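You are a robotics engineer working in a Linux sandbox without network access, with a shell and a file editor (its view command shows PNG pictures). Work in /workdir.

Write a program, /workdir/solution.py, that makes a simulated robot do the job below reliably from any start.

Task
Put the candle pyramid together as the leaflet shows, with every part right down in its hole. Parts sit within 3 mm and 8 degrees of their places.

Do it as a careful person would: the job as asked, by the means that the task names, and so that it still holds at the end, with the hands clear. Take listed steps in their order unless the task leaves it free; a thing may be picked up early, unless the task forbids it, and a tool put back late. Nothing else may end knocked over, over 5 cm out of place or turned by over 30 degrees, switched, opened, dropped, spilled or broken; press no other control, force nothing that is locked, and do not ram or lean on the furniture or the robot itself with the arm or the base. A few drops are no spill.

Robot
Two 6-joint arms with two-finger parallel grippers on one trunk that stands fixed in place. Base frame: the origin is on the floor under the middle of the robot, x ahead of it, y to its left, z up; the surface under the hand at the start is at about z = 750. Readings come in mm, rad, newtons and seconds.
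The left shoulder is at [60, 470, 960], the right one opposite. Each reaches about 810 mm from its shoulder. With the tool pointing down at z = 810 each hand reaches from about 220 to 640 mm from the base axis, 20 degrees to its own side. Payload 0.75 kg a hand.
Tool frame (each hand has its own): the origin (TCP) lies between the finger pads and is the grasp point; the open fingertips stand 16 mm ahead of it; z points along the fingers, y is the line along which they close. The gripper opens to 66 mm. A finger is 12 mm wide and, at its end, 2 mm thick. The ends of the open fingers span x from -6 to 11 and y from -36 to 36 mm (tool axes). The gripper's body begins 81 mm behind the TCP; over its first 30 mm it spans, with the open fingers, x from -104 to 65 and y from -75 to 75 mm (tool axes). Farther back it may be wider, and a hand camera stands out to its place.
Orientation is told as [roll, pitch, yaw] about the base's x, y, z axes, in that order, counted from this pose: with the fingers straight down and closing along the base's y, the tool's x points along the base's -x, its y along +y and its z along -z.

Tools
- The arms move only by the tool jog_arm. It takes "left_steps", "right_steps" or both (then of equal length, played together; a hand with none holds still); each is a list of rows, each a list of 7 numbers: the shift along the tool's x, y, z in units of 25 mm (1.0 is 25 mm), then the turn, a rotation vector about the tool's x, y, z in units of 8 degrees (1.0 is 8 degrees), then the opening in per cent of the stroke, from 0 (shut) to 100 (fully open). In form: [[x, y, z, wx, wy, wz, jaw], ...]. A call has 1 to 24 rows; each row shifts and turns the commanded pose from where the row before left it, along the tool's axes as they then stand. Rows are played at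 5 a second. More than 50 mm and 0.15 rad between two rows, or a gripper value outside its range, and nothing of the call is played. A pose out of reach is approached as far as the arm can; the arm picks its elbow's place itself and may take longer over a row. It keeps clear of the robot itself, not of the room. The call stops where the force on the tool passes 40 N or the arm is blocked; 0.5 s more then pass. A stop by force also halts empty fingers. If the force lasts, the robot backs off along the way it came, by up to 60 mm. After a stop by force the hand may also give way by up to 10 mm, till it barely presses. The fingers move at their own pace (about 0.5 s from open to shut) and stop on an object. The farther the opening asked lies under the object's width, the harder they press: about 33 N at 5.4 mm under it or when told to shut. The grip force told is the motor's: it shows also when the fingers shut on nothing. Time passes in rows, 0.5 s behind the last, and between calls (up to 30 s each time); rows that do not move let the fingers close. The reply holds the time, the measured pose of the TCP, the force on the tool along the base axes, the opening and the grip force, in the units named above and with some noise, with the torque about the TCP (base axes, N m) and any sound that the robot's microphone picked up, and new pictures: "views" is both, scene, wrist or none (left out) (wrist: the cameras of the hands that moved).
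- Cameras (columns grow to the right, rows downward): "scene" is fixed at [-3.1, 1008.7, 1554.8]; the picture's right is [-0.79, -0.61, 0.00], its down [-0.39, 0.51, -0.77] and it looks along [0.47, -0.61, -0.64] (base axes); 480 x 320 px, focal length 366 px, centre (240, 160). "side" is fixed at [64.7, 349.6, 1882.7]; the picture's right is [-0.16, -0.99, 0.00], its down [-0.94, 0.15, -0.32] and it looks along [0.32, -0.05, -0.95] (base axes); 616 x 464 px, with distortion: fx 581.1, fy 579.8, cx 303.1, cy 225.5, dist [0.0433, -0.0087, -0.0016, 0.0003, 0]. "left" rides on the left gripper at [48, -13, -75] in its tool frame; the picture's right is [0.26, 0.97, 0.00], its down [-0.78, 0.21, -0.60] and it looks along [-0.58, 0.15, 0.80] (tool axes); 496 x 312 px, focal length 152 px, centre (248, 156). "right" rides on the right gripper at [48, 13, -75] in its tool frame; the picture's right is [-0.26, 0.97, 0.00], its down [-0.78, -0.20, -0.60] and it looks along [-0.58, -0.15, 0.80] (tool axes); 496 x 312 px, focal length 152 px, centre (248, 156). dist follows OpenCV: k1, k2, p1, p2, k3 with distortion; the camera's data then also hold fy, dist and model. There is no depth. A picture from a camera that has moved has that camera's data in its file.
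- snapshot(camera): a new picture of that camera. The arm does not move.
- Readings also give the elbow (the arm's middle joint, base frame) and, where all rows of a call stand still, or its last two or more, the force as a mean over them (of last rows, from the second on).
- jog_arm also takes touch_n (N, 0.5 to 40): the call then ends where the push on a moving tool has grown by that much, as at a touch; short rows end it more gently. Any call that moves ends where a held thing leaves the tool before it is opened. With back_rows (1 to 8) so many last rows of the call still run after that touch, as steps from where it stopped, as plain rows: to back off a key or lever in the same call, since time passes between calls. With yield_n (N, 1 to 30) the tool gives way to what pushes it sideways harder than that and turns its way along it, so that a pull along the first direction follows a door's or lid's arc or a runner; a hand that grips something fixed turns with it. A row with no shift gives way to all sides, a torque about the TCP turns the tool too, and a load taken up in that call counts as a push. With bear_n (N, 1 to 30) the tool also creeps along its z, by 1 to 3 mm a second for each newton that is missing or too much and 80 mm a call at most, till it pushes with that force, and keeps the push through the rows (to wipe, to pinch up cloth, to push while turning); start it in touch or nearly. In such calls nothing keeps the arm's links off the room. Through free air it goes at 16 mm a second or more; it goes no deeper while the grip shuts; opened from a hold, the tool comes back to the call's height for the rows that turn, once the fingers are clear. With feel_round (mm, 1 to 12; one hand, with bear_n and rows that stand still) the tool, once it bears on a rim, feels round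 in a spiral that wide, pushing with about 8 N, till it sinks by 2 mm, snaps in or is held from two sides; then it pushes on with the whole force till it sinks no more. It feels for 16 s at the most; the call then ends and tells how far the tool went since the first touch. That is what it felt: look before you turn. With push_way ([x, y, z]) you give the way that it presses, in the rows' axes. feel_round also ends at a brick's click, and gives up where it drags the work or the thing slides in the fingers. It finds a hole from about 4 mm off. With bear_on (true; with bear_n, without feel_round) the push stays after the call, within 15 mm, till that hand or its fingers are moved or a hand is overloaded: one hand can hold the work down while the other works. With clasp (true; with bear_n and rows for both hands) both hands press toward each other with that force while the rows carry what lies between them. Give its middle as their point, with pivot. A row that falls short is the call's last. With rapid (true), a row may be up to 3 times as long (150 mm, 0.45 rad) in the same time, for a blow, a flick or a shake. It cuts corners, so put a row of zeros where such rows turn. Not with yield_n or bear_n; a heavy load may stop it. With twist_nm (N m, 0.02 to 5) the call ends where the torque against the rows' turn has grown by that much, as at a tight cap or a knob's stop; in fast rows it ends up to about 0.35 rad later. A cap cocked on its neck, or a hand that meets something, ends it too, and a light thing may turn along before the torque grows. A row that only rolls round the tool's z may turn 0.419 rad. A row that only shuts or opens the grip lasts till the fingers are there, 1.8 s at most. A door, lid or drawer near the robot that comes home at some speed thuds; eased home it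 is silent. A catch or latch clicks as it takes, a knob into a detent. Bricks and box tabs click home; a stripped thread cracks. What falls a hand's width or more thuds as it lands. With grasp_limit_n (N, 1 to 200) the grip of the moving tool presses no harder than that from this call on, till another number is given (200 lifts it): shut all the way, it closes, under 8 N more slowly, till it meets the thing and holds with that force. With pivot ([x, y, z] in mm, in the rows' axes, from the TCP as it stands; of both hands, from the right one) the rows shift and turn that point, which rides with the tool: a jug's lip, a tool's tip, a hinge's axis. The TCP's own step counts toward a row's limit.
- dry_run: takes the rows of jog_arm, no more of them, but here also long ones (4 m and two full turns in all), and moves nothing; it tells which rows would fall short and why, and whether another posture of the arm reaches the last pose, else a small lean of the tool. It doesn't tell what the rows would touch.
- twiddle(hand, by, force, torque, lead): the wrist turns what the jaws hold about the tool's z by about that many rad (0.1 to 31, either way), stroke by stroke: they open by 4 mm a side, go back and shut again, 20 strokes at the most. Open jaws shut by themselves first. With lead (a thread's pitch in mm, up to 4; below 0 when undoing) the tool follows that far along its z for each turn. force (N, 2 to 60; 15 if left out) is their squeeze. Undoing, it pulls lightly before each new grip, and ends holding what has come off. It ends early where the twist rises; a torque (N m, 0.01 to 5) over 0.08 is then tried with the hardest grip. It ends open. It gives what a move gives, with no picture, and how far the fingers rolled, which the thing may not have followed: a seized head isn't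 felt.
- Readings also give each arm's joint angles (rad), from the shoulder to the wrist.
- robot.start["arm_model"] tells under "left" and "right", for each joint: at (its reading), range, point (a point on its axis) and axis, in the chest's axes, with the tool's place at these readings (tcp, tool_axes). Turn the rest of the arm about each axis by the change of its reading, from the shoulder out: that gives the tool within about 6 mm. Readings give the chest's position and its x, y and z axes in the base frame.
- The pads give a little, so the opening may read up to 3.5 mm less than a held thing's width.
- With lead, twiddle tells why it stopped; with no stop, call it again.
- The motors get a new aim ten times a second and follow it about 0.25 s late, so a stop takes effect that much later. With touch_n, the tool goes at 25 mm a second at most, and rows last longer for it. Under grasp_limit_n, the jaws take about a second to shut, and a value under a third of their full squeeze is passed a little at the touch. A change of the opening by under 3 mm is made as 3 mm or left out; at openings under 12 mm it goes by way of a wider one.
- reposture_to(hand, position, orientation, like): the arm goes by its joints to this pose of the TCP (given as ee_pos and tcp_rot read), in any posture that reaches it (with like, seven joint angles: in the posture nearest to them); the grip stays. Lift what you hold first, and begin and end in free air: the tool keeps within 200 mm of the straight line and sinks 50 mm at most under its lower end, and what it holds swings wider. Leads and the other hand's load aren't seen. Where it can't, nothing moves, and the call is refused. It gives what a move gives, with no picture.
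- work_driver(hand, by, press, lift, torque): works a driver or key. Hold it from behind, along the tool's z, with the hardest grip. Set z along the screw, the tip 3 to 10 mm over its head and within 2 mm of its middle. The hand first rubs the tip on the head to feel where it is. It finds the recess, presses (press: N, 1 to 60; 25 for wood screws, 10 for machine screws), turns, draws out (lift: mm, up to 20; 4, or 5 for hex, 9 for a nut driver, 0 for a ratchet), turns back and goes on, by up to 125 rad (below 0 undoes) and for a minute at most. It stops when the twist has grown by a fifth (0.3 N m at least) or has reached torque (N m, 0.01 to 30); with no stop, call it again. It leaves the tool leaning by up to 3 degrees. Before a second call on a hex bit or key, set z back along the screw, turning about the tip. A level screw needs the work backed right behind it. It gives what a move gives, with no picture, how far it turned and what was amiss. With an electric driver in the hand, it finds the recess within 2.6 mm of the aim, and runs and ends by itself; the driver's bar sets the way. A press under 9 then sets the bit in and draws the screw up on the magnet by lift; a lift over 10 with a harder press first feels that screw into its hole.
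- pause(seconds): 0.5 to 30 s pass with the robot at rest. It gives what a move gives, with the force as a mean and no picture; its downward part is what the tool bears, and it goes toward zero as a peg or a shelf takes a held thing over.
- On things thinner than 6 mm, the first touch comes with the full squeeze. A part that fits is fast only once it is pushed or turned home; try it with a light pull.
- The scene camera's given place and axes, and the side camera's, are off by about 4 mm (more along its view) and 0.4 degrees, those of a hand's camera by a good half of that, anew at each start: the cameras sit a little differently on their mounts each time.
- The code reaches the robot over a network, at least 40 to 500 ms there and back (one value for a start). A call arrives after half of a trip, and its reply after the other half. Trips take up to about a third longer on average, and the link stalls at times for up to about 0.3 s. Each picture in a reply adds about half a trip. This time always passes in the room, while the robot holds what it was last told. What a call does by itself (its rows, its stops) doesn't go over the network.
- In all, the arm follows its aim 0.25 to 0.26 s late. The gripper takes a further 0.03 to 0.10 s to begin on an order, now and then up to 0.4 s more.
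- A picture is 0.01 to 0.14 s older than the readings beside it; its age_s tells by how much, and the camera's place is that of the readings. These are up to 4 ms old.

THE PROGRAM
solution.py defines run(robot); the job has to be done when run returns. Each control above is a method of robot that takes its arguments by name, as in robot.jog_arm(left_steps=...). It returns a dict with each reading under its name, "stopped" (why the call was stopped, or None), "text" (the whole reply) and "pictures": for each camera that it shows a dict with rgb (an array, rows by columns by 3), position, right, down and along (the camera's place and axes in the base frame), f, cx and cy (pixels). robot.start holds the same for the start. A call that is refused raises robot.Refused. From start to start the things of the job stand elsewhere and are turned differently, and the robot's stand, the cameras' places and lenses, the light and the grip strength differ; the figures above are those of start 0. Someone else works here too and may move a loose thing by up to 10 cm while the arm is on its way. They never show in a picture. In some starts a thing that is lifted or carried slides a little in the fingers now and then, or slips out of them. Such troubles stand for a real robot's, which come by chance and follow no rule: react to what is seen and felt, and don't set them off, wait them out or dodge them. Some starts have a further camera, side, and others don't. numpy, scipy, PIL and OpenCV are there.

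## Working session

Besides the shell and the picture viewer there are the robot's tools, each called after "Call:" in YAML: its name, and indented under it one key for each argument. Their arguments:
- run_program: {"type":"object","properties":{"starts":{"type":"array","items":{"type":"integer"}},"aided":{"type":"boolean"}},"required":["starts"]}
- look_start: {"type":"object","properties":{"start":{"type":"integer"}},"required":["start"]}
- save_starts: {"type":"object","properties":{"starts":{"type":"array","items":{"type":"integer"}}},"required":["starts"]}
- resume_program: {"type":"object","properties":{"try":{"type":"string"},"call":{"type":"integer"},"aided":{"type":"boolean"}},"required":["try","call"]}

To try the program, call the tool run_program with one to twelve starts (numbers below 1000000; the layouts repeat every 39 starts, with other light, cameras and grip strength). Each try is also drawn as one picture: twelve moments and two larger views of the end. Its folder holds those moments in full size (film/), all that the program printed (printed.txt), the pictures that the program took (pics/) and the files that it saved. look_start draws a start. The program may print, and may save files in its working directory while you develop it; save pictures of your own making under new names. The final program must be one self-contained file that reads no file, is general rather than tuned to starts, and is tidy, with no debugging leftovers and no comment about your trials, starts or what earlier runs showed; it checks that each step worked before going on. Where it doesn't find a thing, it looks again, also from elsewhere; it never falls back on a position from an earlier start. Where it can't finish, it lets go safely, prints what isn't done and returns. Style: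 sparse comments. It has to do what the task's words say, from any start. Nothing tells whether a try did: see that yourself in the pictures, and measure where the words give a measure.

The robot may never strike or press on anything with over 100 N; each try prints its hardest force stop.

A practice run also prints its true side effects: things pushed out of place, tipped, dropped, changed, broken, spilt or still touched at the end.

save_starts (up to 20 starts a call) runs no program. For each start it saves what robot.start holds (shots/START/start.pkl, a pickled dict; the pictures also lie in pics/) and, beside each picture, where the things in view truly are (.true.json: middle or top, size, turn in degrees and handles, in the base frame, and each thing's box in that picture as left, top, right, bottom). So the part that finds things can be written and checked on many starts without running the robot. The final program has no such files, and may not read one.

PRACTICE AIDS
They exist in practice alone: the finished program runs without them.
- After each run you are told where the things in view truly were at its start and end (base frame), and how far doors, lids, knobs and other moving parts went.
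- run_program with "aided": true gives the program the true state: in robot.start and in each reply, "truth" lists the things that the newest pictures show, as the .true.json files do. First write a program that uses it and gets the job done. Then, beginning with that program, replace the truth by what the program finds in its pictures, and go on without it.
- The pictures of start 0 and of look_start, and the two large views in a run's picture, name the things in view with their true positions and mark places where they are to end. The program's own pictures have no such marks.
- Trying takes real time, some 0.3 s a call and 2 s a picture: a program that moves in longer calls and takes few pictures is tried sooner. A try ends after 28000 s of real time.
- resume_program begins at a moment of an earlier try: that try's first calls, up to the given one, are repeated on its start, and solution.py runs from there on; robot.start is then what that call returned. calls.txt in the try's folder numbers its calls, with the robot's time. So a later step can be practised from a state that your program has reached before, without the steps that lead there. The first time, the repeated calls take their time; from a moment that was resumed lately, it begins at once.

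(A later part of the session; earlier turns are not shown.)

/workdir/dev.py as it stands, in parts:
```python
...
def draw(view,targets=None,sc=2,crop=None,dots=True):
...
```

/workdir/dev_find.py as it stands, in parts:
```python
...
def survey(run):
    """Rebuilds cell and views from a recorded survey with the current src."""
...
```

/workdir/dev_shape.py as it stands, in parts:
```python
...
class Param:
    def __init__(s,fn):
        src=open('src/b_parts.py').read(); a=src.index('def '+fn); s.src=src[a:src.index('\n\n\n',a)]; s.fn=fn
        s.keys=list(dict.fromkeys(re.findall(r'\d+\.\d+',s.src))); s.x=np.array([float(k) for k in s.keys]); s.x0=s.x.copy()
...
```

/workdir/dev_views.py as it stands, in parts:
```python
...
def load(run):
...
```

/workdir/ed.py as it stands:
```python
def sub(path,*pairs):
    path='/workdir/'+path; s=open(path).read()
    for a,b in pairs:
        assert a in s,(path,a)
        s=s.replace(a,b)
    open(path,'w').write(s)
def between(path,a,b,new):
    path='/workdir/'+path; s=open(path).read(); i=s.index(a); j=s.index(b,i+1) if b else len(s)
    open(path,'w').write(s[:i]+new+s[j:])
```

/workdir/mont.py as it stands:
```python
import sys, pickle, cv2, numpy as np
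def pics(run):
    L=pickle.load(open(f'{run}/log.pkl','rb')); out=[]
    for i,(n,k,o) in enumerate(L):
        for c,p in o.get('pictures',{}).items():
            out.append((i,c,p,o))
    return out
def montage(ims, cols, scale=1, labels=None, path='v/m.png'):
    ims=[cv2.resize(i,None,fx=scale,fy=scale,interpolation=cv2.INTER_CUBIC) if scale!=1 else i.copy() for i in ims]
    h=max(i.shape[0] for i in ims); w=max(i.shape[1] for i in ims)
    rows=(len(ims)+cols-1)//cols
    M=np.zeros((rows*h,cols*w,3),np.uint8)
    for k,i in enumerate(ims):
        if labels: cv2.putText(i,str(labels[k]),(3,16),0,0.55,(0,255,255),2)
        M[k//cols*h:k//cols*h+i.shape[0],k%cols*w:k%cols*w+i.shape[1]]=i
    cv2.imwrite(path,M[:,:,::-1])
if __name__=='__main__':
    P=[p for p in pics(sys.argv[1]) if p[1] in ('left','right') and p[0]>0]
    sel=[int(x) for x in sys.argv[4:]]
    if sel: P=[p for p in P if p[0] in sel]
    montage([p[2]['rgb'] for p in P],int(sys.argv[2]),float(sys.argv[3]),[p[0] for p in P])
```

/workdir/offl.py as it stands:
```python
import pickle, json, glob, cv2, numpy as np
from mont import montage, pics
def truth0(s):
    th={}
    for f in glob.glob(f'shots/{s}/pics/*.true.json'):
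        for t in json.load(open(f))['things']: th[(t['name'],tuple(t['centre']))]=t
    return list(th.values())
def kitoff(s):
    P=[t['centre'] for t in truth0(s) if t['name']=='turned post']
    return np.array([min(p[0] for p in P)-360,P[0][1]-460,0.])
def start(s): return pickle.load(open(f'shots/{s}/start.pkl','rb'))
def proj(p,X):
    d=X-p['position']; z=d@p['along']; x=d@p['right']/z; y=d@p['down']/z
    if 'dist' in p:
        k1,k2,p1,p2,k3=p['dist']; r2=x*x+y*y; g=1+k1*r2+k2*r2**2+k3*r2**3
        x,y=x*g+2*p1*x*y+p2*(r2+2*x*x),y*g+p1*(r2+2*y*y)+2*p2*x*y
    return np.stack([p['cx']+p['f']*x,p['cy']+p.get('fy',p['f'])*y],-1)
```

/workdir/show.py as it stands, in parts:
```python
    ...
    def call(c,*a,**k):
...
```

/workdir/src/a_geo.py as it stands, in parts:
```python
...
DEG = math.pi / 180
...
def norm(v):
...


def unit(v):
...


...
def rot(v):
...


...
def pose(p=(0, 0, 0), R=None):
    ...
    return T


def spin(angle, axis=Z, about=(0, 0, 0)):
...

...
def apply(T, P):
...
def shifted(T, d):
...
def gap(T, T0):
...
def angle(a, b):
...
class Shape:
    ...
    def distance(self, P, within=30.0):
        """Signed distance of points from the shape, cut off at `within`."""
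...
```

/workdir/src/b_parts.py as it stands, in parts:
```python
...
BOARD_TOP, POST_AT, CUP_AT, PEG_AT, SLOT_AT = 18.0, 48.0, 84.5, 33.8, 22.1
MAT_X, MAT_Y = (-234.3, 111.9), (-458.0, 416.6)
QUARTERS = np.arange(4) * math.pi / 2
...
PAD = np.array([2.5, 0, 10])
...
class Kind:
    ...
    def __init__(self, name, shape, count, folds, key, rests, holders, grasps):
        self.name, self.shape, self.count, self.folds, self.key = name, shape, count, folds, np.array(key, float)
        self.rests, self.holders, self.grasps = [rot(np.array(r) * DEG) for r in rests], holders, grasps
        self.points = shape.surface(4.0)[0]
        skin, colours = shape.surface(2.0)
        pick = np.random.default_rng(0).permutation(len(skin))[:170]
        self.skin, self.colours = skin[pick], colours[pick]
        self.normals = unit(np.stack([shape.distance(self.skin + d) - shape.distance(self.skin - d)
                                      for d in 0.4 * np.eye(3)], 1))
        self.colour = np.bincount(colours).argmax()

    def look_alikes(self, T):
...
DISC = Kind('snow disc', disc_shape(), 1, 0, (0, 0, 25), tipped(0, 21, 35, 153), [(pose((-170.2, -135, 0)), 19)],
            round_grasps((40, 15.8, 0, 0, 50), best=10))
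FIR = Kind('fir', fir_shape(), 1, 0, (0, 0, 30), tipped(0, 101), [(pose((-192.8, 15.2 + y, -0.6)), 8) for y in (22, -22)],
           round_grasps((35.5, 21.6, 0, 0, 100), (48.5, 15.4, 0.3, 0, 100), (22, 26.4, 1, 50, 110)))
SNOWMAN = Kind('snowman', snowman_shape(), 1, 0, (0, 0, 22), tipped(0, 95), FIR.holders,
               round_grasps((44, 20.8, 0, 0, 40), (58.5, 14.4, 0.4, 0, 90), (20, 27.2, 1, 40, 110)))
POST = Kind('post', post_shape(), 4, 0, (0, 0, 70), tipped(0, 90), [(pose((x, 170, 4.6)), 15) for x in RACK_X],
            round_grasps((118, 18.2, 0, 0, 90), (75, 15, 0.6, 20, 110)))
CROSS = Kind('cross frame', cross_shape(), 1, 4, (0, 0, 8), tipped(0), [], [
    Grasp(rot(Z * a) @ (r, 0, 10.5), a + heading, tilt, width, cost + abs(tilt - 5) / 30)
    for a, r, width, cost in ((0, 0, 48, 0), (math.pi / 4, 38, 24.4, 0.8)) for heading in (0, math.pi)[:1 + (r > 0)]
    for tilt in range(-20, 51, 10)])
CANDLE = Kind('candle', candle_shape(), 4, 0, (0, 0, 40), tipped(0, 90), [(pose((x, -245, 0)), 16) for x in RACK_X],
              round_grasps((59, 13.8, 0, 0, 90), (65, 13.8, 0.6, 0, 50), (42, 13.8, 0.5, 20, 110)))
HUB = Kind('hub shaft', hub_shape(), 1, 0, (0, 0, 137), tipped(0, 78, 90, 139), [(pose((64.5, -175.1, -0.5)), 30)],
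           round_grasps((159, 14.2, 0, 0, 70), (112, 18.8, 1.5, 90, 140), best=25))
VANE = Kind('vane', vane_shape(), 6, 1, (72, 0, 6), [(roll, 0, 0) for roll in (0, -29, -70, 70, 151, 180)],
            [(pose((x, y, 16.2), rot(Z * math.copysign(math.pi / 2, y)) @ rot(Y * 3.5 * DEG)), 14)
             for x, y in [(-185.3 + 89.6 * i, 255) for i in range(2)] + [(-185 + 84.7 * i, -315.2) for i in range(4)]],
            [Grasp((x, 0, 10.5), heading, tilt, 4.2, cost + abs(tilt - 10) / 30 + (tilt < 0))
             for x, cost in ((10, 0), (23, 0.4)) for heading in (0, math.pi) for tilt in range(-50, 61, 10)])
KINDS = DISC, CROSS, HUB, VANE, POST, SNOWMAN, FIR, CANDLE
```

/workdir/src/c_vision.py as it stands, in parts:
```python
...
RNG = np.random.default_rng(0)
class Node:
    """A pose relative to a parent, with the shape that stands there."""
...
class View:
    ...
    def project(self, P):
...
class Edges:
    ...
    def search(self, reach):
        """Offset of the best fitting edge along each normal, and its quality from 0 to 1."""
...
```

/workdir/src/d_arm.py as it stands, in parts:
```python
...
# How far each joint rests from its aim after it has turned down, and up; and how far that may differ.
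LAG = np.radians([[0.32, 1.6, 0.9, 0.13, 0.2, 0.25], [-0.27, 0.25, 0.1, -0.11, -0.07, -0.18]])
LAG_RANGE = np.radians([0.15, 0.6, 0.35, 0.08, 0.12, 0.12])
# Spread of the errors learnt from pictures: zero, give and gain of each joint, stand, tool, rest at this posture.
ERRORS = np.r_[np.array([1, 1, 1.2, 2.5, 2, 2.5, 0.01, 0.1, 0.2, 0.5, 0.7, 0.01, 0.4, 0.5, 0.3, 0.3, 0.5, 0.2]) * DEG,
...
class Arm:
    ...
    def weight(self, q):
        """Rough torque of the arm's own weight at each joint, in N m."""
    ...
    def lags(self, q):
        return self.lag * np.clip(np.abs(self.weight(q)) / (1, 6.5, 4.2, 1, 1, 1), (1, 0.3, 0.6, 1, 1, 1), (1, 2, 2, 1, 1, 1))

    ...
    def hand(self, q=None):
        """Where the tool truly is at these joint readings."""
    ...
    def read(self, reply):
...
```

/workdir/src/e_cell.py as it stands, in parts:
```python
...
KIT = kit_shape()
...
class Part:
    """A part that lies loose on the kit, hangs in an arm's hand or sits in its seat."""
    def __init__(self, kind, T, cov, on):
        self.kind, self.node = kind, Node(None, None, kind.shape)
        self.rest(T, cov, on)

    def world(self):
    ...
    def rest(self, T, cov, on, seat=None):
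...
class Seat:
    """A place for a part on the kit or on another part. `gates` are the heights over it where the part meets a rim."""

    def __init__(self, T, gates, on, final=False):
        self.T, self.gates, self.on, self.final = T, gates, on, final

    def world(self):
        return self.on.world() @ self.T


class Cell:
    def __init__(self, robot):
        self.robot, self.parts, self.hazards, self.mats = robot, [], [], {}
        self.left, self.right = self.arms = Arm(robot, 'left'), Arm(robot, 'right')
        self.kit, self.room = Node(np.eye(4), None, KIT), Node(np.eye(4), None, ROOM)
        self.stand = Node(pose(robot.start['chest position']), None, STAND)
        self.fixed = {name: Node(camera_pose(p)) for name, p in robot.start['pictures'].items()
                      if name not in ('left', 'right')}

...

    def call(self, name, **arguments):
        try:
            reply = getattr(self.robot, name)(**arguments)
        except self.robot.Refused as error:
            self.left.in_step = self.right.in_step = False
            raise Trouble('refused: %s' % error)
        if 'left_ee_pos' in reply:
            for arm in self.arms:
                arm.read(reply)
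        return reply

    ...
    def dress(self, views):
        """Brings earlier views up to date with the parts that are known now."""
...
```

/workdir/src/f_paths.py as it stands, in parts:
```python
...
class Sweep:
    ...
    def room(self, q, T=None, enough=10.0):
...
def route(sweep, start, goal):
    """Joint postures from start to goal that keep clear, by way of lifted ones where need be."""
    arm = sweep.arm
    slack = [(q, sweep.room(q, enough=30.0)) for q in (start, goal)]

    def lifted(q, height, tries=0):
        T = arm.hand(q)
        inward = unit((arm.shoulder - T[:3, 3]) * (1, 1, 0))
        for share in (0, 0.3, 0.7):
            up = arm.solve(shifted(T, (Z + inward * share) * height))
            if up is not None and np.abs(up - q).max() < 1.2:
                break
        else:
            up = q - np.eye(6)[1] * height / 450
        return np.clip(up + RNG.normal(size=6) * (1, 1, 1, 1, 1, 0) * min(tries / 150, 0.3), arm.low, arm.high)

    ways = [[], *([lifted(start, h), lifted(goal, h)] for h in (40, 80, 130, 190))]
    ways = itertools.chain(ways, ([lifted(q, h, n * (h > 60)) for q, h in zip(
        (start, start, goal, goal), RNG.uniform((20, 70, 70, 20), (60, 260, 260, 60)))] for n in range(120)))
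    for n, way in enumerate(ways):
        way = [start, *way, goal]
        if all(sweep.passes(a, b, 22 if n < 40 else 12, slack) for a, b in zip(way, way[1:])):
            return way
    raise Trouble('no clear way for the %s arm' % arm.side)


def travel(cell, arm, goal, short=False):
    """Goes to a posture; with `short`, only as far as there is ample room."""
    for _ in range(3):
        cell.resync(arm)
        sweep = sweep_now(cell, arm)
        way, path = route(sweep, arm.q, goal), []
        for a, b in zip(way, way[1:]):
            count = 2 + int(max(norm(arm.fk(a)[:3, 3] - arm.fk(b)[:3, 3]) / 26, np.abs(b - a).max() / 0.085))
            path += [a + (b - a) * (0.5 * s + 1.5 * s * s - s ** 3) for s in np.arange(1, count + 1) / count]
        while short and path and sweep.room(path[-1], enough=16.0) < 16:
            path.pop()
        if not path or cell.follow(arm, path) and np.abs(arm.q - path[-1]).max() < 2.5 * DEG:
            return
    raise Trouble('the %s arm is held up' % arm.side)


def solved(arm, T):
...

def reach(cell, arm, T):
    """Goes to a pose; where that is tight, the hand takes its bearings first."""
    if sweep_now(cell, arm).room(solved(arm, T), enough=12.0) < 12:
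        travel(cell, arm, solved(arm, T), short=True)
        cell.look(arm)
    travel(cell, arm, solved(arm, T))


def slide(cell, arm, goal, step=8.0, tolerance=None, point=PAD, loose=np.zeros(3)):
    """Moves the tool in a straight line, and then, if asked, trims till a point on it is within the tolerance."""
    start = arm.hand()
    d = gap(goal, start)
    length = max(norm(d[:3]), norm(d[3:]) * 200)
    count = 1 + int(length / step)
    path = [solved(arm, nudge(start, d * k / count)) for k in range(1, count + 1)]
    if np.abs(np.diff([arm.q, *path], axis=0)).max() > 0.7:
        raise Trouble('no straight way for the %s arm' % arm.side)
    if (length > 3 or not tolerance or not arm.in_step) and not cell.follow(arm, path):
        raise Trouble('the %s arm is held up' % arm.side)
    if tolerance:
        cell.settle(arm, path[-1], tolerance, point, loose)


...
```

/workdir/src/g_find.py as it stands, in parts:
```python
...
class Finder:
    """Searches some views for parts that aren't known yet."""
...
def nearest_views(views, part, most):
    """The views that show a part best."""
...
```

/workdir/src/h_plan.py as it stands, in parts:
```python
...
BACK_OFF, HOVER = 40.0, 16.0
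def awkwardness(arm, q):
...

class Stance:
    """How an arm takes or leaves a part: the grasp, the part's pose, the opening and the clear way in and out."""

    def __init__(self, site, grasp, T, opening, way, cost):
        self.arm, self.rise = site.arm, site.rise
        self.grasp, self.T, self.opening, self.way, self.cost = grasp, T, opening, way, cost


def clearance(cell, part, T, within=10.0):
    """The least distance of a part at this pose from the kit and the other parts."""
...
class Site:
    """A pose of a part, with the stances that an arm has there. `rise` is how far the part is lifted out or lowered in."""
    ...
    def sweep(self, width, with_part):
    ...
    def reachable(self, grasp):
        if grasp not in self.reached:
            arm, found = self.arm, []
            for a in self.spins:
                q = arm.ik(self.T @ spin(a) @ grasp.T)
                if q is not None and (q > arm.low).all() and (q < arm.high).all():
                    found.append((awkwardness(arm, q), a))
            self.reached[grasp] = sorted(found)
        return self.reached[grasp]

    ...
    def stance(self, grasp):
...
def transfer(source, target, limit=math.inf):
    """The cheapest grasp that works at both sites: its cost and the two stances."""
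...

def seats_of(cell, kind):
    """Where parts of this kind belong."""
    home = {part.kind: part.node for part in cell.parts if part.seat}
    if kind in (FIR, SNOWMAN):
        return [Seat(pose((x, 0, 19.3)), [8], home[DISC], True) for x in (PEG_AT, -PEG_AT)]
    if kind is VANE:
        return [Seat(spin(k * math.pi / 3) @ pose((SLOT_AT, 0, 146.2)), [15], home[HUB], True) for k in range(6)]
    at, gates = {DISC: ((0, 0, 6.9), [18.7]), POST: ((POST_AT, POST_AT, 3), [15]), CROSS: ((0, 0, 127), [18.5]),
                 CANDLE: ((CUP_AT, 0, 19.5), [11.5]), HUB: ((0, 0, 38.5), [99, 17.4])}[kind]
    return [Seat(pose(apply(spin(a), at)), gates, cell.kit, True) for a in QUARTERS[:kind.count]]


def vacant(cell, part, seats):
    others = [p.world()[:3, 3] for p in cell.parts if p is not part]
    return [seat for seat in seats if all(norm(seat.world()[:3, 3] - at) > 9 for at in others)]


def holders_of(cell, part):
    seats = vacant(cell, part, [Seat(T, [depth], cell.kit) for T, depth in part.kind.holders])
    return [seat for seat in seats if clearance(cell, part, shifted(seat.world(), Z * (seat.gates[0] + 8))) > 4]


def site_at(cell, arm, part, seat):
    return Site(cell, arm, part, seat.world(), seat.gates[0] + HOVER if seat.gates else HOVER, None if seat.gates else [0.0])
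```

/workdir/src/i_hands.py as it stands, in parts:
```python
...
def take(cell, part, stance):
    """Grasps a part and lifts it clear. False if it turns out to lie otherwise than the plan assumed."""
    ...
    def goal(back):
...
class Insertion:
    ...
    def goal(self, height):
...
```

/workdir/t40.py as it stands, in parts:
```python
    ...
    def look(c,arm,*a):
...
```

```bash
cd /workdir && cat > /tmp/e1.py <<'EOF'
from ed import *
sub('src/d_arm.py',
 ("LAG = np.radians([[0.32, 1.6, 0.9, 0.13, 0.2, 0.25], [-0.27, 0.25, 0.1, -0.11, -0.07, -0.18]])",
  "LAG = np.radians([[0.3, 1.6, 0.9, 0.12, 0.14, 0.24], [-0.28, 0.27, 0.12, -0.12, -0.11, -0.2]])"),
 ("# Spread of the errors","WRIST_SAG = np.radians([0, 0, 0, 0.78, 0.6, 0])\n# Spread of the errors"),
 ("        return self.lag * np.clip(np.abs(self.weight(q)) / (1, 6.5, 4.2, 1, 1, 1), (1, 0.3, 0.6, 1, 1, 1), (1, 2, 2, 1, 1, 1))",
  "        weight = self.weight(q)\n        load = np.r_[1, np.clip(weight[1:3] / (6.5, 4.2), (0.3, 0.6), 2), 1, 1, 1]\n        return self.lag * load + WRIST_SAG * weight"))
sub('src/f_paths.py',
 ("for share in (0, 0.3, 0.7):","for share in (0.5, 0.2, 0) if tries % 2 else (0, 0.3, 0.7):"),
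 ("22 if n < 40 else 12","22 if n < 35 else 12 if n < 70 else 6"))
sub('src/h_plan.py',("POST: ((POST_AT, POST_AT, 3), [15]), CROSS: ((0, 0, 127), [18.5])","POST: ((POST_AT, POST_AT, 4.8), [13.2]), CROSS: ((0, 0, 129.5), [17.8])"),
 ("CANDLE: ((CUP_AT, 0, 19.5), [11.5]), HUB: ((0, 0, 38.5), [99, 17.4])","CANDLE: ((CUP_AT, 0, 21.3), [10]), HUB: ((0, 0, 38.5), [101.7, 17.4])"))
EOF
PYTHONPATH=. python /tmp/e1.py; cat dev_find.py | cut -c1-200; cat > t44.py <<'EOF'
exec(open('dev_find.py').read())
out={}
for s in (0,3,9,12,14,16,26,29,31,34):
    c,views=survey(f'runs/014_start{s}')[:2]; c.parts=[]
    Finder(c,views).search(); out[s]=(c.kit.T,[(p.kind.name,p.node.T) for p in c.parts]); row=[]
    for p in c.parts:
        T=p.node.T
        if p.kind is VANE and not any(norm(T[:3,3]-U[:3,3])<6 for U,_ in VANE.holders):
            row.append('(%d,%d) az%d z%.1f roll%d pitch%.1f'%(*T[:2,3],math.atan2(T[1,0],T[0,0])/DEG,T[2,3],math.atan2(T[2,1],T[2,2])/DEG,-math.asin(T[2,0])/DEG))
    print(s,len(c.parts),*row,sep=' | ')
pickle.dump(out,open('found.pkl','wb'))
EOF
python t44.py
```

```text
exec(open('dev.py').read())
NAMES={'snow disc':DISC,'cross frame':CROSS}
def survey(run):
    """Rebuilds cell and views from a recorded survey with the current src."""
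    r=Replay(run); c=Cell(r); views=[]
    c.calibrate(); c.find_kit(c.overview())
    while r.n<r.stop:
        n,k,o=r.R[r.n+1]
        if n=='jog_arm' and k.get('views')=='wrist':
            views+=c.look(*[a for a in c.arms if a.side+'_steps' in k])
        elif n=='snapshot': views+=c.overview()
        else: c.call(n,**k)
    truth={}
    for n,k,o in r.R:
        if isinstance(o,dict):
            for t in o.get('truth') or []:
                truth[t['name'],tuple(np.round(np.array(t['centre'])/6))]=t
    return c,views,list(truth.values())
DIVERGED at 6 snapshot jog_armTraceback (most recent call last):
  File "/workdir/t44.py", line 4, in <module>
    c,views=survey(f'runs/014_start{s}')[:2]; c.parts=[]
            ~~~~~~^^^^^^^^^^^^^^^^^^^^^^
  File "<string>", line 10, in survey
  File "all.py", line 1073, in look
  File "all.py", line 906, in call
  File "<string>", line 34, in f
Done
```

```bash
cd /workdir && python - <<'EOF'
from ed import *
sub('dev_find.py',("            views+=c.look(*[a for a in c.arms if a.side+'_steps' in k])",
"""            o=c.call(n,**k); oc=c.call; c.call=lambda *a,**kk:o
            views+=[c.look(a) for a in c.arms if a.side+'_steps' in k]; c.call=oc"""))
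EOF
python t44.py 2>&1 | tail -12
```

```text
0 | 19 | (-249,273) az-38 z4.5 roll3 pitch-1.8
3 | 19
9 | 19 | (-241,-355) az-33 z4.9 roll-27 pitch4.3
12 | 19 | (-255,294) az70 z-0.3 roll-44 pitch-0.2
14 | 19 | (157,-396) az162 z0.6 roll-28 pitch2.7 | (-244,-354) az-52 z5.8 roll-28 pitch4.8 | (-249,274) az39 z3.8 roll-13 pitch7.7
16 | 18 | (-252,289) az58 z5.7 roll-28 pitch4.9
26 | 19 | (122,-367) az-154 z6.1 roll-31 pitch3.6
29 | 19
31 | 19
34 | 19 | (-240,346) az-70 z3.0 roll0 pitch-2.0
```

```bash
cd /workdir && cat > t45.py <<'EOF'
exec(open('dev.py').read())
S=VANE.shape; P=np.vstack([h[1] for h in S.hulls]); g=np.random.default_rng(0).uniform(P.min(0),P.max(0),(200000,3)); com=g[S.distance(g,1.)<0].mean(0); print(com)
h=ConvexHull(P); d=unit(np.random.default_rng(1).normal(size=(400,3))); res={}
for n in d:
    for s in (0.05,0.02,0.005,0.001):
        for _ in range(150):
            v=P-com; k=(v@n).argmin(); n=unit(n+s*unit(v[k]-n*(v[k]@n)))
    key=tuple(np.round(n*8)); res.setdefault(key,[]).append(n)
for k,v in sorted(res.items(),key=lambda t:-len(t[1])):
    n=np.mean(v,0); print(len(v),'roll %.1f pitch %.1f z %.1f'%(math.atan2(n[1],n[2])/DEG,-math.asin(n[0])/DEG,-(P@n).min()))
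EOF
python t45.py
```

```text
[52.3  -0.12  5.04]
187 roll 150.0 pitch 4.7 z 15.5
110 roll -29.8 pitch 10.5 z 15.1
54 roll -88.5 pitch -9.9 z 3.7
17 roll 145.0 pitch 3.0 z 13.8
11 roll 142.9 pitch 2.1 z 12.9
4 roll 128.3 pitch -2.5 z 9.8
2 roll 133.6 pitch -1.3 z 10.4
2 roll -36.7 pitch 8.8 z 14.2
2 roll 102.7 pitch -8.2 z 5.8
2 roll 4.7 pitch -90.0 z 7.1
1 roll 124.9 pitch -3.4 z 9.3
1 roll 123.9 pitch -3.5 z 9.2
1 roll -136.0 pitch -9.0 z 11.5
1 roll -44.3 pitch 6.2 z 13.0
1 roll -74.3 pitch -5.2 z 6.7
1 roll -48.1 pitch 4.8 z 12.1
1 roll -65.8 pitch -2.2 z 8.4
1 roll 97.4 pitch -9.2 z 4.8
1 roll 111.8 pitch -6.2 z 7.4
```

```bash
cd /workdir && cat > /tmp/e1.py <<'EOF'
from ed import *
# seats
sub('src/e_cell.py',
('''    """A place for a part on the kit or on another part. `gates` are the heights over it where the part meets a rim."""

    def __init__(self, T, gates, on, final=False):
        self.T, self.gates, self.on, self.final = T, gates, on, final
''','''    """A place for a part on the kit or on another part.

    `gates` are the heights over it where the part meets a rim, and `drop` is the height at which it is let go."""

    def __init__(self, T, gates, on, final=False, drop=0.0):
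        self.T, self.gates, self.on, self.final, self.drop = T, gates, on, final, drop
'''),
("        self.kind, self.node = kind, Node(None, None, kind.shape)\n","        self.kind, self.node, self.tries = kind, Node(None, None, kind.shape), 0\n"),
("self.robot, self.parts, self.hazards, self.mats = robot, [], [], {}","self.robot, self.parts, self.hazards, self.failed, self.mats = robot, [], [], [], {}"),
("    def call(self, name","""    def riders(self, part):
        return [p for p in self.parts if p.node.parent is part.node]

    def forget(self, part):
        for rider in self.riders(part):
            rider.rest(rider.world(), rider.cov, self.kit)
        self.parts.remove(part)

    def call(self, name"""))
between('src/f_paths.py','def reach','def slide','''def reach(cell, arm, goal, review):
    """Goes to the pose that goal() gives; on the way, with room still to spare, review() gets a fresh view."""
    travel(cell, arm, solved(arm, goal()), short=True)
    review(cell.look(arm))
    travel(cell, arm, solved(arm, goal()))


''')
sub('src/f_paths.py',("sweep.room(path[-1], enough=16.0) < 16:","sweep.room(path[-1], enough=30.0) < min(30, most - 1):"),
 ("        while short and path","        most = max(sweep.room(q, enough=31.0) for q in path[::3]) if short else 0\n        while short and path"))
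between('src/h_plan.py','def seats_of',None,'''def seats_of(cell, kind):
    """Where parts of this kind belong."""
    home = {part.kind: part.node for part in cell.parts if part.seat}
    if kind in (FIR, SNOWMAN):
        return [Seat(pose((x, 0, 19.3)), [8], home[DISC], True) for x in (PEG_AT, -PEG_AT) if DISC in home]
    if kind is VANE:
        return [Seat(spin(k * math.pi / 3) @ pose((SLOT_AT, 0, 146.2)), [15], home[HUB], True)
                for k in range(6) if HUB in home]
    at, gates = {DISC: ((0, 0, 6.9), [18.7]), POST: ((POST_AT, POST_AT, 4.8), [13.2]), CROSS: ((0, 0, 129.5), [17.8]),
                 CANDLE: ((CUP_AT, 0, 21.3), [10]), HUB: ((0, 0, 38.5), [101.7, 17.4])}[kind]
    return [Seat(pose(apply(spin(a), at)), gates, cell.kit, True) for a in QUARTERS[:kind.count]]


def vacant(cell, part, seats):
    others = [p.world()[:3, 3] for p in cell.parts if p is not part]
    return [seat for seat in seats if all(norm(seat.world()[:3, 3] - at) > 12 for at in others)]


def holders_of(cell, part):
    seats = [Seat(T, [depth], cell.kit) for T, depth in part.kind.holders if norm(gap(T, part.node.T)[:3]) > 5]
    return [seat for seat in vacant(cell, part, seats)
            if clearance(cell, part, shifted(seat.world(), Z * (seat.gates[0] + 8))) > 4]


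def spots_of(cell, part, R, most):
    """Free places on the mat to lay a part at, tipped by R; those that suit both arms come first."""
    kind, found = part.kind, []
    height = 1 - (kind.points @ R[2]).min()
    for x, y, turn in itertools.product(range(-200, 50, 40), range(-400, 400, 40), range(0, 360, 30)):
        Q = rot(Z * turn * DEG) @ R
        T = pose((x, y, height) - Q @ kind.key * (1, 1, 0), Q)
        P = apply(T, kind.points[::6]) * (1, 1, 0)
        if P[:, 0].min() > MAT_X[0] + 10 and KIT.distance(P + 13 * Z, 13.0).min() > 12.5:
            far = [norm(apply(cell.kit.T @ T, (0, 0, 0)) - arm.shoulder) for arm in cell.arms]
            found.append((max(far) + RNG.uniform(0, 60), len(found), Seat(T, [], cell.kit)))
    free = (seat for _, _, seat in sorted(found) if clearance(cell, part, shifted(seat.world(), Z * 20), 20.0) > 18)
    return list(itertools.islice(free, most))


def site_at(cell, arm, part, seat):
    rise = (seat.gates[0] if seat.gates else 0) + HOVER - seat.drop
    return Site(cell, arm, part, shifted(seat.world(), Z * seat.drop), rise, None if seat.gates else [0.0])


class Move:
    """A part's way from where it is to a seat, in one grasp."""

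    def __init__(self, part, seat, cost, take, leave):
        self.part, self.seat, self.cost, self.take, self.leave = part, seat, cost, take, leave


class Planner:
    """Finds the next move, by way of a holder or the mat where no single grasp will do."""

    GOOD, RELAY = 4.5, 1.5

    def __init__(self, cell):
        self.cell, self.sites = cell, {}

    def site(self, arm, part, seat):
        if (arm, part, seat) not in self.sites:
            self.sites[arm, part, seat] = (site_at(self.cell, arm, part, seat) if seat else
                                           Site(self.cell, arm, part, part.world()))
        return self.sites[arm, part, seat]

    def direct(self, part, seat, limit=math.inf, source=None):
        best = None
        for arm, extra in zip(self.cell.arms, (seat.drop / 3, seat.drop / 3 + 0.5)):
            found = transfer(self.site(arm, part, source), self.site(arm, part, seat), limit - extra)
            if found:
                limit = found[0] + extra
                best = Move(part, seat, limit, *found[1:])
        return best

    def relayed(self, part, seats, stops, limit):
        best = None
        for stop in stops:
            first = self.direct(part, stop, limit - self.RELAY)
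            for seat in seats if first else ():
                second = self.direct(part, seat, limit - self.RELAY - first.cost, stop)
                if second:
                    limit = first.cost + self.RELAY + second.cost
                    best = Move(part, stop, limit, first.take, first.leave)
            if limit < 2 * self.GOOD - 1:
                break
        return best

    def plan(self, parts, seats):
        """The first move toward bringing one of the parts to one of the seats."""
        best = None
        for part, seat in itertools.product(parts, seats):
            best = self.direct(part, seat, best.cost if best else math.inf) or best
        for part in parts if not best or best.cost > self.GOOD else ():
            best = self.relayed(part, seats, holders_of(self.cell, part), best.cost if best else math.inf) or best
        return best

    def detour(self, parts, seats):
        """A first move by way of the mat; from there it may take a holder as well to get to a seat."""
        for part in parts:
            if part.kind.lying is not None:
                spots = spots_of(self.cell, part, part.kind.lying, 150)
                best = self.relayed(part, seats, spots, math.inf)
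                best = best or self.relayed(part, holders_of(self.cell, part), spots, math.inf)
                if best:
                    return best
        return None
''')
sub('src/h_plan.py',("                    found.append((awkwardness(arm, q), a))",
 "                    found.append((awkwardness(arm, q) + bad_memories(self.cell, self.T @ spin(a) @ grasp.T), a))"),
 ("class Stance:",'''def bad_memories(cell, hand):
    return sum(1.5 for T in cell.failed if norm(hand[:3, 3] - T[:3, 3]) < 12 and norm(gap(hand, T)[3:]) < 18 * DEG)


class Stance:'''))
sub('src/b_parts.py',("        self.colour = np.bincount(colours).argmax()\n","        self.colour, self.lying = np.bincount(colours).argmax(), None\n"),
 ("KINDS = DISC,","VANE.lying, CANDLE.lying = rot(Y * 10.5 * DEG) @ rot(X * -25 * DEG), rot(Y * 90 * DEG)\nKINDS = DISC,"))
EOF
PYTHONPATH=. python /tmp/e1.py
cat > t46.py <<'EOF'
exec(open('dev.py').read())
FOUND=pickle.load(open('found.pkl','rb')); ORDER=DISC,FIR,SNOWMAN,POST,CROSS,CANDLE,HUB,VANE
class Fake:
    def __init__(s,n): s.start=offl.start(n)
def setup(s,base=None):
    c=Cell(Fake(s)); K,parts=FOUND[s]; K=pose((*(base or K[:2,3]),762)); c.kit.T=c.room.T=K
    for name,T in parts: c.parts.append(Part(next(k for k in KINDS if k.name==name),K@T,None,c.kit))
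    return c
def desc(c,m):
    f=lambda s:round(180-angle((s.T@s.grasp.T)[:3,2],Z)/DEG)
    return '%s%s%s %.1f(%d/%d)'%(m.part.kind.name[:4],'' if m.take.arm is c.left else 'R','' if m.seat.final and not m.seat.drop else 'v' if m.seat.final else '>h' if m.seat.gates else '>m',m.cost,f(m.take),f(m.leave))
def do(c,m):
    T=m.seat.world() if m.part.kind.folds==1 else m.leave.T
    if m.part.kind is HUB: T=T@spin(np.random.uniform(0,1))
    m.part.rest(shifted(T,-Z*m.seat.drop),None,m.seat.on,m.seat if m.seat.final else None)
def job(c):
    out=[]; hub=next(p for p in c.parts if p.kind is HUB)
    if holders_of(c,hub):
        m=Planner(c).plan([hub],holders_of(c,hub)); out.append(desc(c,m) if m else 'NOSTOW'); m and do(c,m)
    for kind in ORDER:
        for n in range(kind.count*3+1):
            loose=[p for p in c.parts if p.kind is kind and not p.seat]
            if not loose: break
            t=time.time(); P=Planner(c); seats=sorted(vacant(c,loose[0],seats_of(c,kind)),key=lambda s:-norm(s.world()[:3,3]-c.left.shoulder)); m=None
            for s in seats:
                m=P.plan(loose,[s]+[Seat(s.T,s.gates,s.on,True,5.0)]*(kind is CANDLE))
                if m: break
            m=m or P.detour(loose,seats)
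            t=time.time()-t
            if not m: out.append('NO %s x%d [%ds]'%(kind.name,len(loose),t)); break
            if m.cost>2.5 or not m.seat.final or t>8: out.append(desc(c,m)+('[%ds]'%t if t>8 else ''))
            do(c,m)
        for p in c.parts:
            if p.kind is kind and not p.seat and kind is not VANE:
                s=vacant(c,p,seats_of(c,kind))[0]; p.rest(s.world(),None,s.on,s)
    return out
if __name__=='__main__':
  for s in map(int,sys.argv[1:]):
    t=time.time(); c=setup(s); print(s,c.kit.T[:2,3].round(),', '.join(job(c)),'| %ds'%(time.time()-t),flush=True)
EOF
(timeout 560 python t46.py 0 3 9 12 14 > /tmp/a.txt 2>&1 &) ; timeout 560 python t46.py 16 26 29 31 34 > /tmp/b.txt 2>&1; sleep 5; cat /tmp/a.txt /tmp/b.txt
```

```text
0 [526. 342.] NOSTOW, snow 3.3(12/30), cros 2.8(30/30), cand 2.0(0/0)[18s], hub >h 11.7(41/100), vane 2.9(6/10), vane 5.5(26/30), NO vane x1 [1s] | 61s
3 [524. 241.] NOSTOW, cand 2.7(5/5), hub >h 13.6(40/100), vane 2.9(3/0), vane 3.4(26/30), vane 7.1(36/40), vaneR>h 9.5(14/14), vane 4.1(16/20), NO vane x1 [2s] | 51s
9 [575. 235.] hub >h 2.8(40/50), cros 2.6(9/10), candv 9.6(15/15)[8s], cand 2.7(30/30), candR>h 6.1(50/50), hub  2.8(50/50), vane 3.2(17/20), vane 3.4(16/20), vane 5.9(37/30), vaneR>m 7.3(3/27)[12s], vane>h 12.0(37/36)[9s], vane 5.2(44/40), vaneR>m 7.9(24/39)[10s], vaneR>m 6.5(27/27), vane>h 9.2(37/36), NO vane x1 [1s] | 83s
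12 [523. 290.] hub >h 3.0(24/70), cand 2.0(5/5)[17s], cand 1.1(20/20)[9s], cand 4.3(60/60), vane 4.3(26/30), vane 7.7(36/40), NO vane x2 [3s] | 63s
14 [522. 241.] hub >h 2.8(29/70), NO fir x1 [5s], cand 2.6(5/5)[8s], candR>h 4.2(40/40), vane 4.9(31/20), vane 6.2(36/40), vaneR>h 8.8(14/14), vane 4.0(16/20), vaneR>h 10.5(31/14), vane 5.5(16/20) | 58s
16 [572. 239.] hub >h 2.9(23/70), cros 2.9(1/0), candv 9.1(15/15)[10s], candR>h 6.1(50/50), hub  2.5(40/40), vane 2.6(16/20), vane 3.3(31/20), vane 4.5(26/30), vane>h 10.1(47/46), vaneR>m 7.7(23/39)[10s], vaneR>m 6.6(27/27), vane>h 9.1(37/36), NO vane x1 [1s] | 70s
26 [523. 241.] hub R>h 4.0(27/60), cand 2.7(5/5), candR>h 4.4(40/40), NO candle x1 [4s], vane 2.8(7/10), vane 3.1(25/30), vane 5.6(37/40), vaneR>h 8.3(13/14), vane 4.1(16/20), vaneR>h 11.5(45/34), vane 4.4(16/20) | 47s
29 [518. 241.] hub >h 2.8(16/70), NO fir x1 [4s], cand 2.3(6/5)[8s], candR>h 4.1(40/40), vane 2.6(6/10), vane 3.0(26/30), vane 3.3(3/0), vane 6.1(36/40), vaneR>h 8.7(14/14), vane 4.0(16/20), vaneR>h 13.3(44/44), vane 5.3(16/20) | 53s
31 [522. 242.] NOSTOW, NO fir x1 [4s], cand 2.5(5/5)[8s], cand 2.8(50/50), hub >h 13.0(52/100), vane 2.7(7/10), vane 3.2(7/10), vane 3.8(26/30), vane 5.5(36/40), vaneR>h 9.1(13/14), vane 4.0(16/20), vaneR>h 15.3(44/44), vane 4.8(16/20) | 64s
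34 [567. 137.] hub >h 4.5(34/60), NO snow disc x1 [0s], candR 3.3(50/50)[8s], cand 2.2(40/40)[10s], candR 3.3(50/50)[10s], NO candle x1 [7s], hub  4.1(60/60), vane 4.9(26/30), vaneR>m 8.7(17/26)[8s], vane 4.7(32/10)[11s], vaneR>m 7.9(17/26)[11s], vane 2.8(32/10)[8s], vaneR>m 6.5(14/32)[12s], vaneR>m 6.9(26/26)[11s], vane>m 7.9(37/37)[18s], vane>m 6.1(37/37)[18s], vane>m 7.9(37/37)[18s], vane>m 6.9(37/37)[17s], vane>m 6.9(37/37)[17s], vane>m 6.9(37/37)[18s], vane>m 6.1(37/37)[18s], vane>m 7.9(37/37)[19s], vane>m 6.1(37/37)[17s], vane>m 4.1(25/25)[17s], vane>m 4.1(25/25)[17s] | 312s
```

```bash
cd /workdir && cat > t47.py <<'EOF'
exec(open('t46.py').read().split("if __name__")[0])
def gname(g): 
    R=g.T[:3,:3]; return '%s/%d'%(apply(g.T,PAD).round().astype(int).tolist()[::2],round(math.atan2(R[0,2],-R[2,2])/DEG))+('b' if R[1,1]<0 else '')
def why(c,site,short=True):
    out=[]
    for g in site.part.kind.grasps:
        r=site.reachable(g)
        if not r: continue
        s=site.stance(g)
        if s: out.append('%s:%.1f'%(gname(g),s.cost))
        elif not short:
            best=max(site.room(site.sweep(g.width,False),site.T@spin(a)@g.T,[0*Z],6.) for _,a in r)
            if best>-4: out.append('%s:x%.1f'%(gname(g),best))
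    return ' '.join(out)
def where(p):
    T=p.node.T; return '%s at %s axis %s'%(p.kind.name,T[:3,3].round(),T[:3,2 if p.kind is not VANE else 0].round(2))
EOF
cat > /tmp/t.py <<'EOF'
exec(open('t47.py').read())
for s,kind in ((14,FIR),(29,FIR),(31,FIR),(26,CANDLE),(34,DISC)):
    c=setup(s); hub=next(p for p in c.parts if p.kind is HUB); hub.rest(c.kit.T@HUB.holders[0][0],None,c.kit)
    for p in c.parts:
        if p.kind is kind and (kind is DISC or p.node.T[2,2]<0.9):
            print(s,where(p),'holders',len(holders_of(c,p)))
            for arm in c.arms: print('  ',arm.side,why(c,Site(c,arm,p,p.world()),False)[:420])
            for h in holders_of(c,p)[:1]: print('   H',why(c,site_at(c,c.left,p,h))[:300])
EOF
PYTHONPATH=. python /tmp/t.py
```

```text
Traceback (most recent call last):
  File "/tmp/t.py", line 1, in <module>
    exec(open('t47.py').read())
    ~~~~^^^^^^^^^^^^^^^^^^^^^^^
  File "<string>", line 1, in <module>
  File "<string>", line 1, in <module>
  File "<string>", line 2, in <module>
  File "all.py", line 4, in <module>
    for p in c.parts:
    ^^^^^^
ModuleNotFoundError: No module named 'cv2'
```

```bash
cd /workdir && echo $PYTHONPATH; cp /tmp/t.py tmp.py; python tmp.py
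```

```text
14 fir at [-168.    4.   16.] axis [ 0.98 -0.07 -0.18] holders 2
   left [0, 36]/-100:2.8 [0, 36]/-90:x-0.0 [0, 36]/-80:x-0.6 [0, 36]/-70:x-0.8 [0, 36]/-60:x-3.9 [0, 36]/70:2.7 [0, 36]/80:2.9 [0, 36]/90:2.8 [0, 36]/100:2.5 [0, 48]/-100:x-0.6 [0, 48]/-90:x-1.3 [0, 48]/-80:x-1.4 [0, 48]/-70:x-1.4 [0, 48]/70:x-2.4 [0, 48]/80:x-1.3 [0, 48]/90:x-0.8 [0, 48]/100:x-0.7 [0, 22]/-110:1.2 [0, 22]/-100:1.1 [0, 22]/-90:1.6 [0, 22]/-80:2.3 [0, 22]/-70:2.7 [0, 22]/-60:x-1.5 [0, 22]/70:0.9 [0, 22]/80:1.
   right 
   H [0, 36]/-15:0.0 [0, 36]/-5:0.0 [0, 36]/5:0.0 [0, 36]/15:0.3 [0, 36]/-50:1.8 [0, 36]/-40:0.0 [0, 36]/-30:0.0 [0, 36]/-20:0.0 [0, 36]/-10:0.0 [0, 36]/0:0.0 [0, 36]/10:0.1 [0, 36]/20:0.4 [0, 36]/30:0.4 [0, 36]/40:0.5 [0, 36]/50:0.7 [0, 48]/-15:0.0 [0, 48]/-5:0.0 [0, 48]/5:0.0 [0, 48]/15:0.3 [0, 48]/-50
29 fir at [-170.    9.   16.] axis [ 0.98  0.04 -0.2 ] holders 2
   left [0, 36]/-100:3.2 [0, 36]/-90:x-0.4 [0, 36]/-80:x-0.9 [0, 36]/-70:x-1.1 [0, 36]/70:3.1 [0, 36]/80:4.1 [0, 36]/90:4.0 [0, 36]/100:2.9 [0, 48]/-100:x-0.7 [0, 48]/-90:x-1.3 [0, 48]/-80:x-1.4 [0, 48]/-70:x-1.7 [0, 48]/80:x-1.1 [0, 48]/90:x-1.0 [0, 48]/100:x-0.9 [0, 22]/-110:1.3 [0, 22]/-100:1.2 [0, 22]/-90:1.7 [0, 22]/-80:2.2 [0, 22]/-70:2.6 [0, 22]/-60:x-3.5 [0, 22]/70:1.0 [0, 22]/80:1.2 [0, 22]/90:1.1 [0, 22]/100:1.0 [0
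   right 
   H [0, 36]/-15:0.0 [0, 36]/-5:0.0 [0, 36]/5:0.0 [0, 36]/15:0.3 [0, 36]/-40:0.0 [0, 36]/-30:0.0 [0, 36]/-20:0.0 [0, 36]/-10:0.0 [0, 36]/0:0.0 [0, 36]/10:0.1 [0, 36]/20:0.4 [0, 36]/30:0.4 [0, 36]/40:0.5 [0, 36]/50:0.5 [0, 36]/60:1.4 [0, 48]/-15:0.0 [0, 48]/-5:0.0 [0, 48]/5:0.0 [0, 48]/15:0.3 [0, 48]/-50:
31 fir at [-167.   17.   16.] axis [ 0.98  0.07 -0.18] holders 2
   left [0, 36]/-100:3.6 [0, 36]/-90:x-0.2 [0, 36]/-80:x-0.8 [0, 36]/-70:x-1.0 [0, 36]/70:4.0 [0, 36]/80:x0.2 [0, 36]/90:x0.3 [0, 36]/100:3.4 [0, 48]/-100:x-1.0 [0, 48]/-90:x-1.2 [0, 48]/-80:x-1.4 [0, 48]/-70:x-3.2 [0, 48]/70:x-3.6 [0, 48]/80:x-1.8 [0, 48]/90:x-1.2 [0, 48]/100:x-1.0 [0, 22]/-110:1.8 [0, 22]/-100:1.6 [0, 22]/-90:2.1 [0, 22]/-80:2.6 [0, 22]/-70:2.8 [0, 22]/-60:x-2.5 [0, 22]/70:1.5 [0, 22]/80:1.6 [0, 22]/90:1.5
   right 
   H [0, 36]/-15:0.0 [0, 36]/-5:0.0 [0, 36]/5:0.0 [0, 36]/15:0.3 [0, 36]/-50:1.2 [0, 36]/-40:0.0 [0, 36]/-30:0.0 [0, 36]/-20:0.0 [0, 36]/-10:0.0 [0, 36]/0:0.0 [0, 36]/10:0.1 [0, 36]/20:0.4 [0, 36]/30:0.4 [0, 36]/40:0.5 [0, 36]/50:0.6 [0, 48]/-15:0.0 [0, 48]/-5:0.0 [0, 48]/5:0.0 [0, 48]/15:0.3 [0, 48]/-50
26 candle at [ -74. -291.    9.] axis [-1.   -0.06 -0.01] holders 1
   left [0, 59]/-90:x-2.2 [0, 59]/-80:x-1.6 [0, 59]/-70:x-1.4 [0, 59]/-60:x-1.4 [0, 59]/-50:x-1.5 [0, 59]/50:x-1.9 [0, 59]/60:x-0.2 [0, 59]/70:x-0.4 [0, 59]/80:x-1.9 [0, 59]/90:x-3.6 [0, 65]/-50:x-1.4 [0, 65]/50:x-2.3 [0, 42]/-100:x-2.7 [0, 42]/-80:x-3.7 [0, 42]/-70:x-3.5 [0, 42]/-60:x-3.8 [0, 42]/-50:x-3.5 [0, 42]/-40:x-3.3 [0, 42]/50:x-3.5 [0, 42]/80:x-3.4 [0, 42]/90:x-2.5 [0, 42]/100:x-3.5
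   right [0, 59]/-90:x-0.1 [0, 59]/-80:x-0.9 [0, 59]/-70:x-1.1 [0, 59]/-60:x-1.1 [0, 59]/-50:x-1.5 [0, 59]/50:x-1.9 [0, 59]/60:x-0.2 [0, 59]/70:x-0.4 [0, 59]/80:x-0.4 [0, 59]/90:x-0.1 [0, 65]/-50:x-1.4 [0, 65]/50:x-2.3 [0, 42]/-90:x-3.9 [0, 42]/-80:x-3.7 [0, 42]/-70:x-3.5 [0, 42]/-60:x-3.8 [0, 42]/-50:x-3.5 [0, 42]/-40:x-3.3 [0, 42]/50:x-3.5 [0, 42]/100:x-3.6
   H [0, 59]/-15:0.4 [0, 59]/-5:1.7 [0, 59]/5:1.6 [0, 59]/15:0.0 [0, 59]/-60:1.7 [0, 59]/-50:0.5 [0, 59]/-40:0.5 [0, 59]/-30:0.4 [0, 59]/-20:0.4 [0, 59]/-10:0.6 [0, 59]/10:0.3 [0, 59]/20:0.0 [0, 59]/30:0.0 [0, 59]/40:0.4 [0, 59]/50:0.6 [0, 59]/60:0.7 [0, 59]/70:0.9 [0, 65]/-15:0.4 [0, 65]/-5:1.7 [0, 65]/
34 snow disc at [-225. -143.   38.] axis [ 0.56 -0.01 -0.83] holders 1
   left 
   right 
   H [0, 40]/-15:0.7 [0, 40]/-5:0.7 [0, 40]/5:0.5 [0, 40]/15:0.7 [0, 40]/-50:0.6 [0, 40]/-40:0.6 [0, 40]/-30:0.7 [0, 40]/-20:0.7 [0, 40]/-10:0.7 [0, 40]/0:1.0 [0, 40]/10:0.6 [0, 40]/20:0.8 [0, 40]/30:1.2 [0, 40]/40:1.4 [0, 40]/50:1.4
```

```bash
cd /workdir && cat > tmp.py <<'EOF'
exec(open('t47.py').read())
row=[]
for s in range(39):
    t=[t for t in offl.truth0(s) if t['name']=='snow disc'][0]; o=offl.kitoff(s)
    if t['tilt']>3: row.append('%d:%s t%d z%s'%(s,(np.array(t['centre'])-o-(525,290,762)).round().astype(int).tolist(),t['tilt'],t['foot_top_z']))
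print(*row,sep='\n')
exec(open('dev_find.py').read().split('\n',1)[1])
c,views,tr=survey('runs/014_start34'); K,parts=FOUND[34]
p=Part(DISC,c.kit.T@dict(parts)['snow disc'],None,c.kit); c.parts=[p]; c.dress(views); ims=[]
for v in nearest_views(views,p,3):
    u,w=v.project(apply(p.world(),DISC.key))[0]; u=min(max(u,60),v.size[0]-60); w=min(max(w,60),v.size[1]-60); ims.append(draw(v,[p.node],3,(int(u-60),int(w-60),int(u+60),int(w+60))))
montage(ims,3)
EOF
python tmp.py
```

```text
0:[-239, -139, 19] t43 z[728.0, 835.0]
2:[-220, -156, 21] t34 z[723.0, 843.0]
3:[-190, -92, 23] t21 z[739.0, 831.0]
5:[-189, -78, 23] t21 z[742.0, 829.0]
7:[-230, -116, 21] t37 z[720.0, 845.0]
8:[-215, -110, 21] t34 z[725.0, 841.0]
9:[-234, -134, 20] t39 z[719.0, 845.0]
11:[-205, -92, 23] t21 z[739.0, 831.0]
13:[-208, -138, 22] t30 z[736.0, 832.0]
14:[-227, -120, 21] t35 z[723.0, 843.0]
15:[-225, -161, 21] t35 z[731.0, 835.0]
16:[-229, -130, 21] t36 z[721.0, 844.0]
17:[-230, -113, 21] t36 z[726.0, 840.0]
19:[-220, -159, 21] t35 z[732.0, 834.0]
23:[-221, -111, 21] t35 z[724.0, 842.0]
24:[-170, -94, 23] t21 z[742.0, 829.0]
27:[-218, -68, 21] t35 z[724.0, 842.0]
28:[-230, -139, 21] t37 z[731.0, 835.0]
29:[-229, -139, 21] t36 z[722.0, 844.0]
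31:[-210, -111, 22] t32 z[730.0, 837.0]
34:[-213, -143, 21] t34 z[729.0, 838.0]
36:[-179, -173, 23] t21 z[742.0, 829.0]
```

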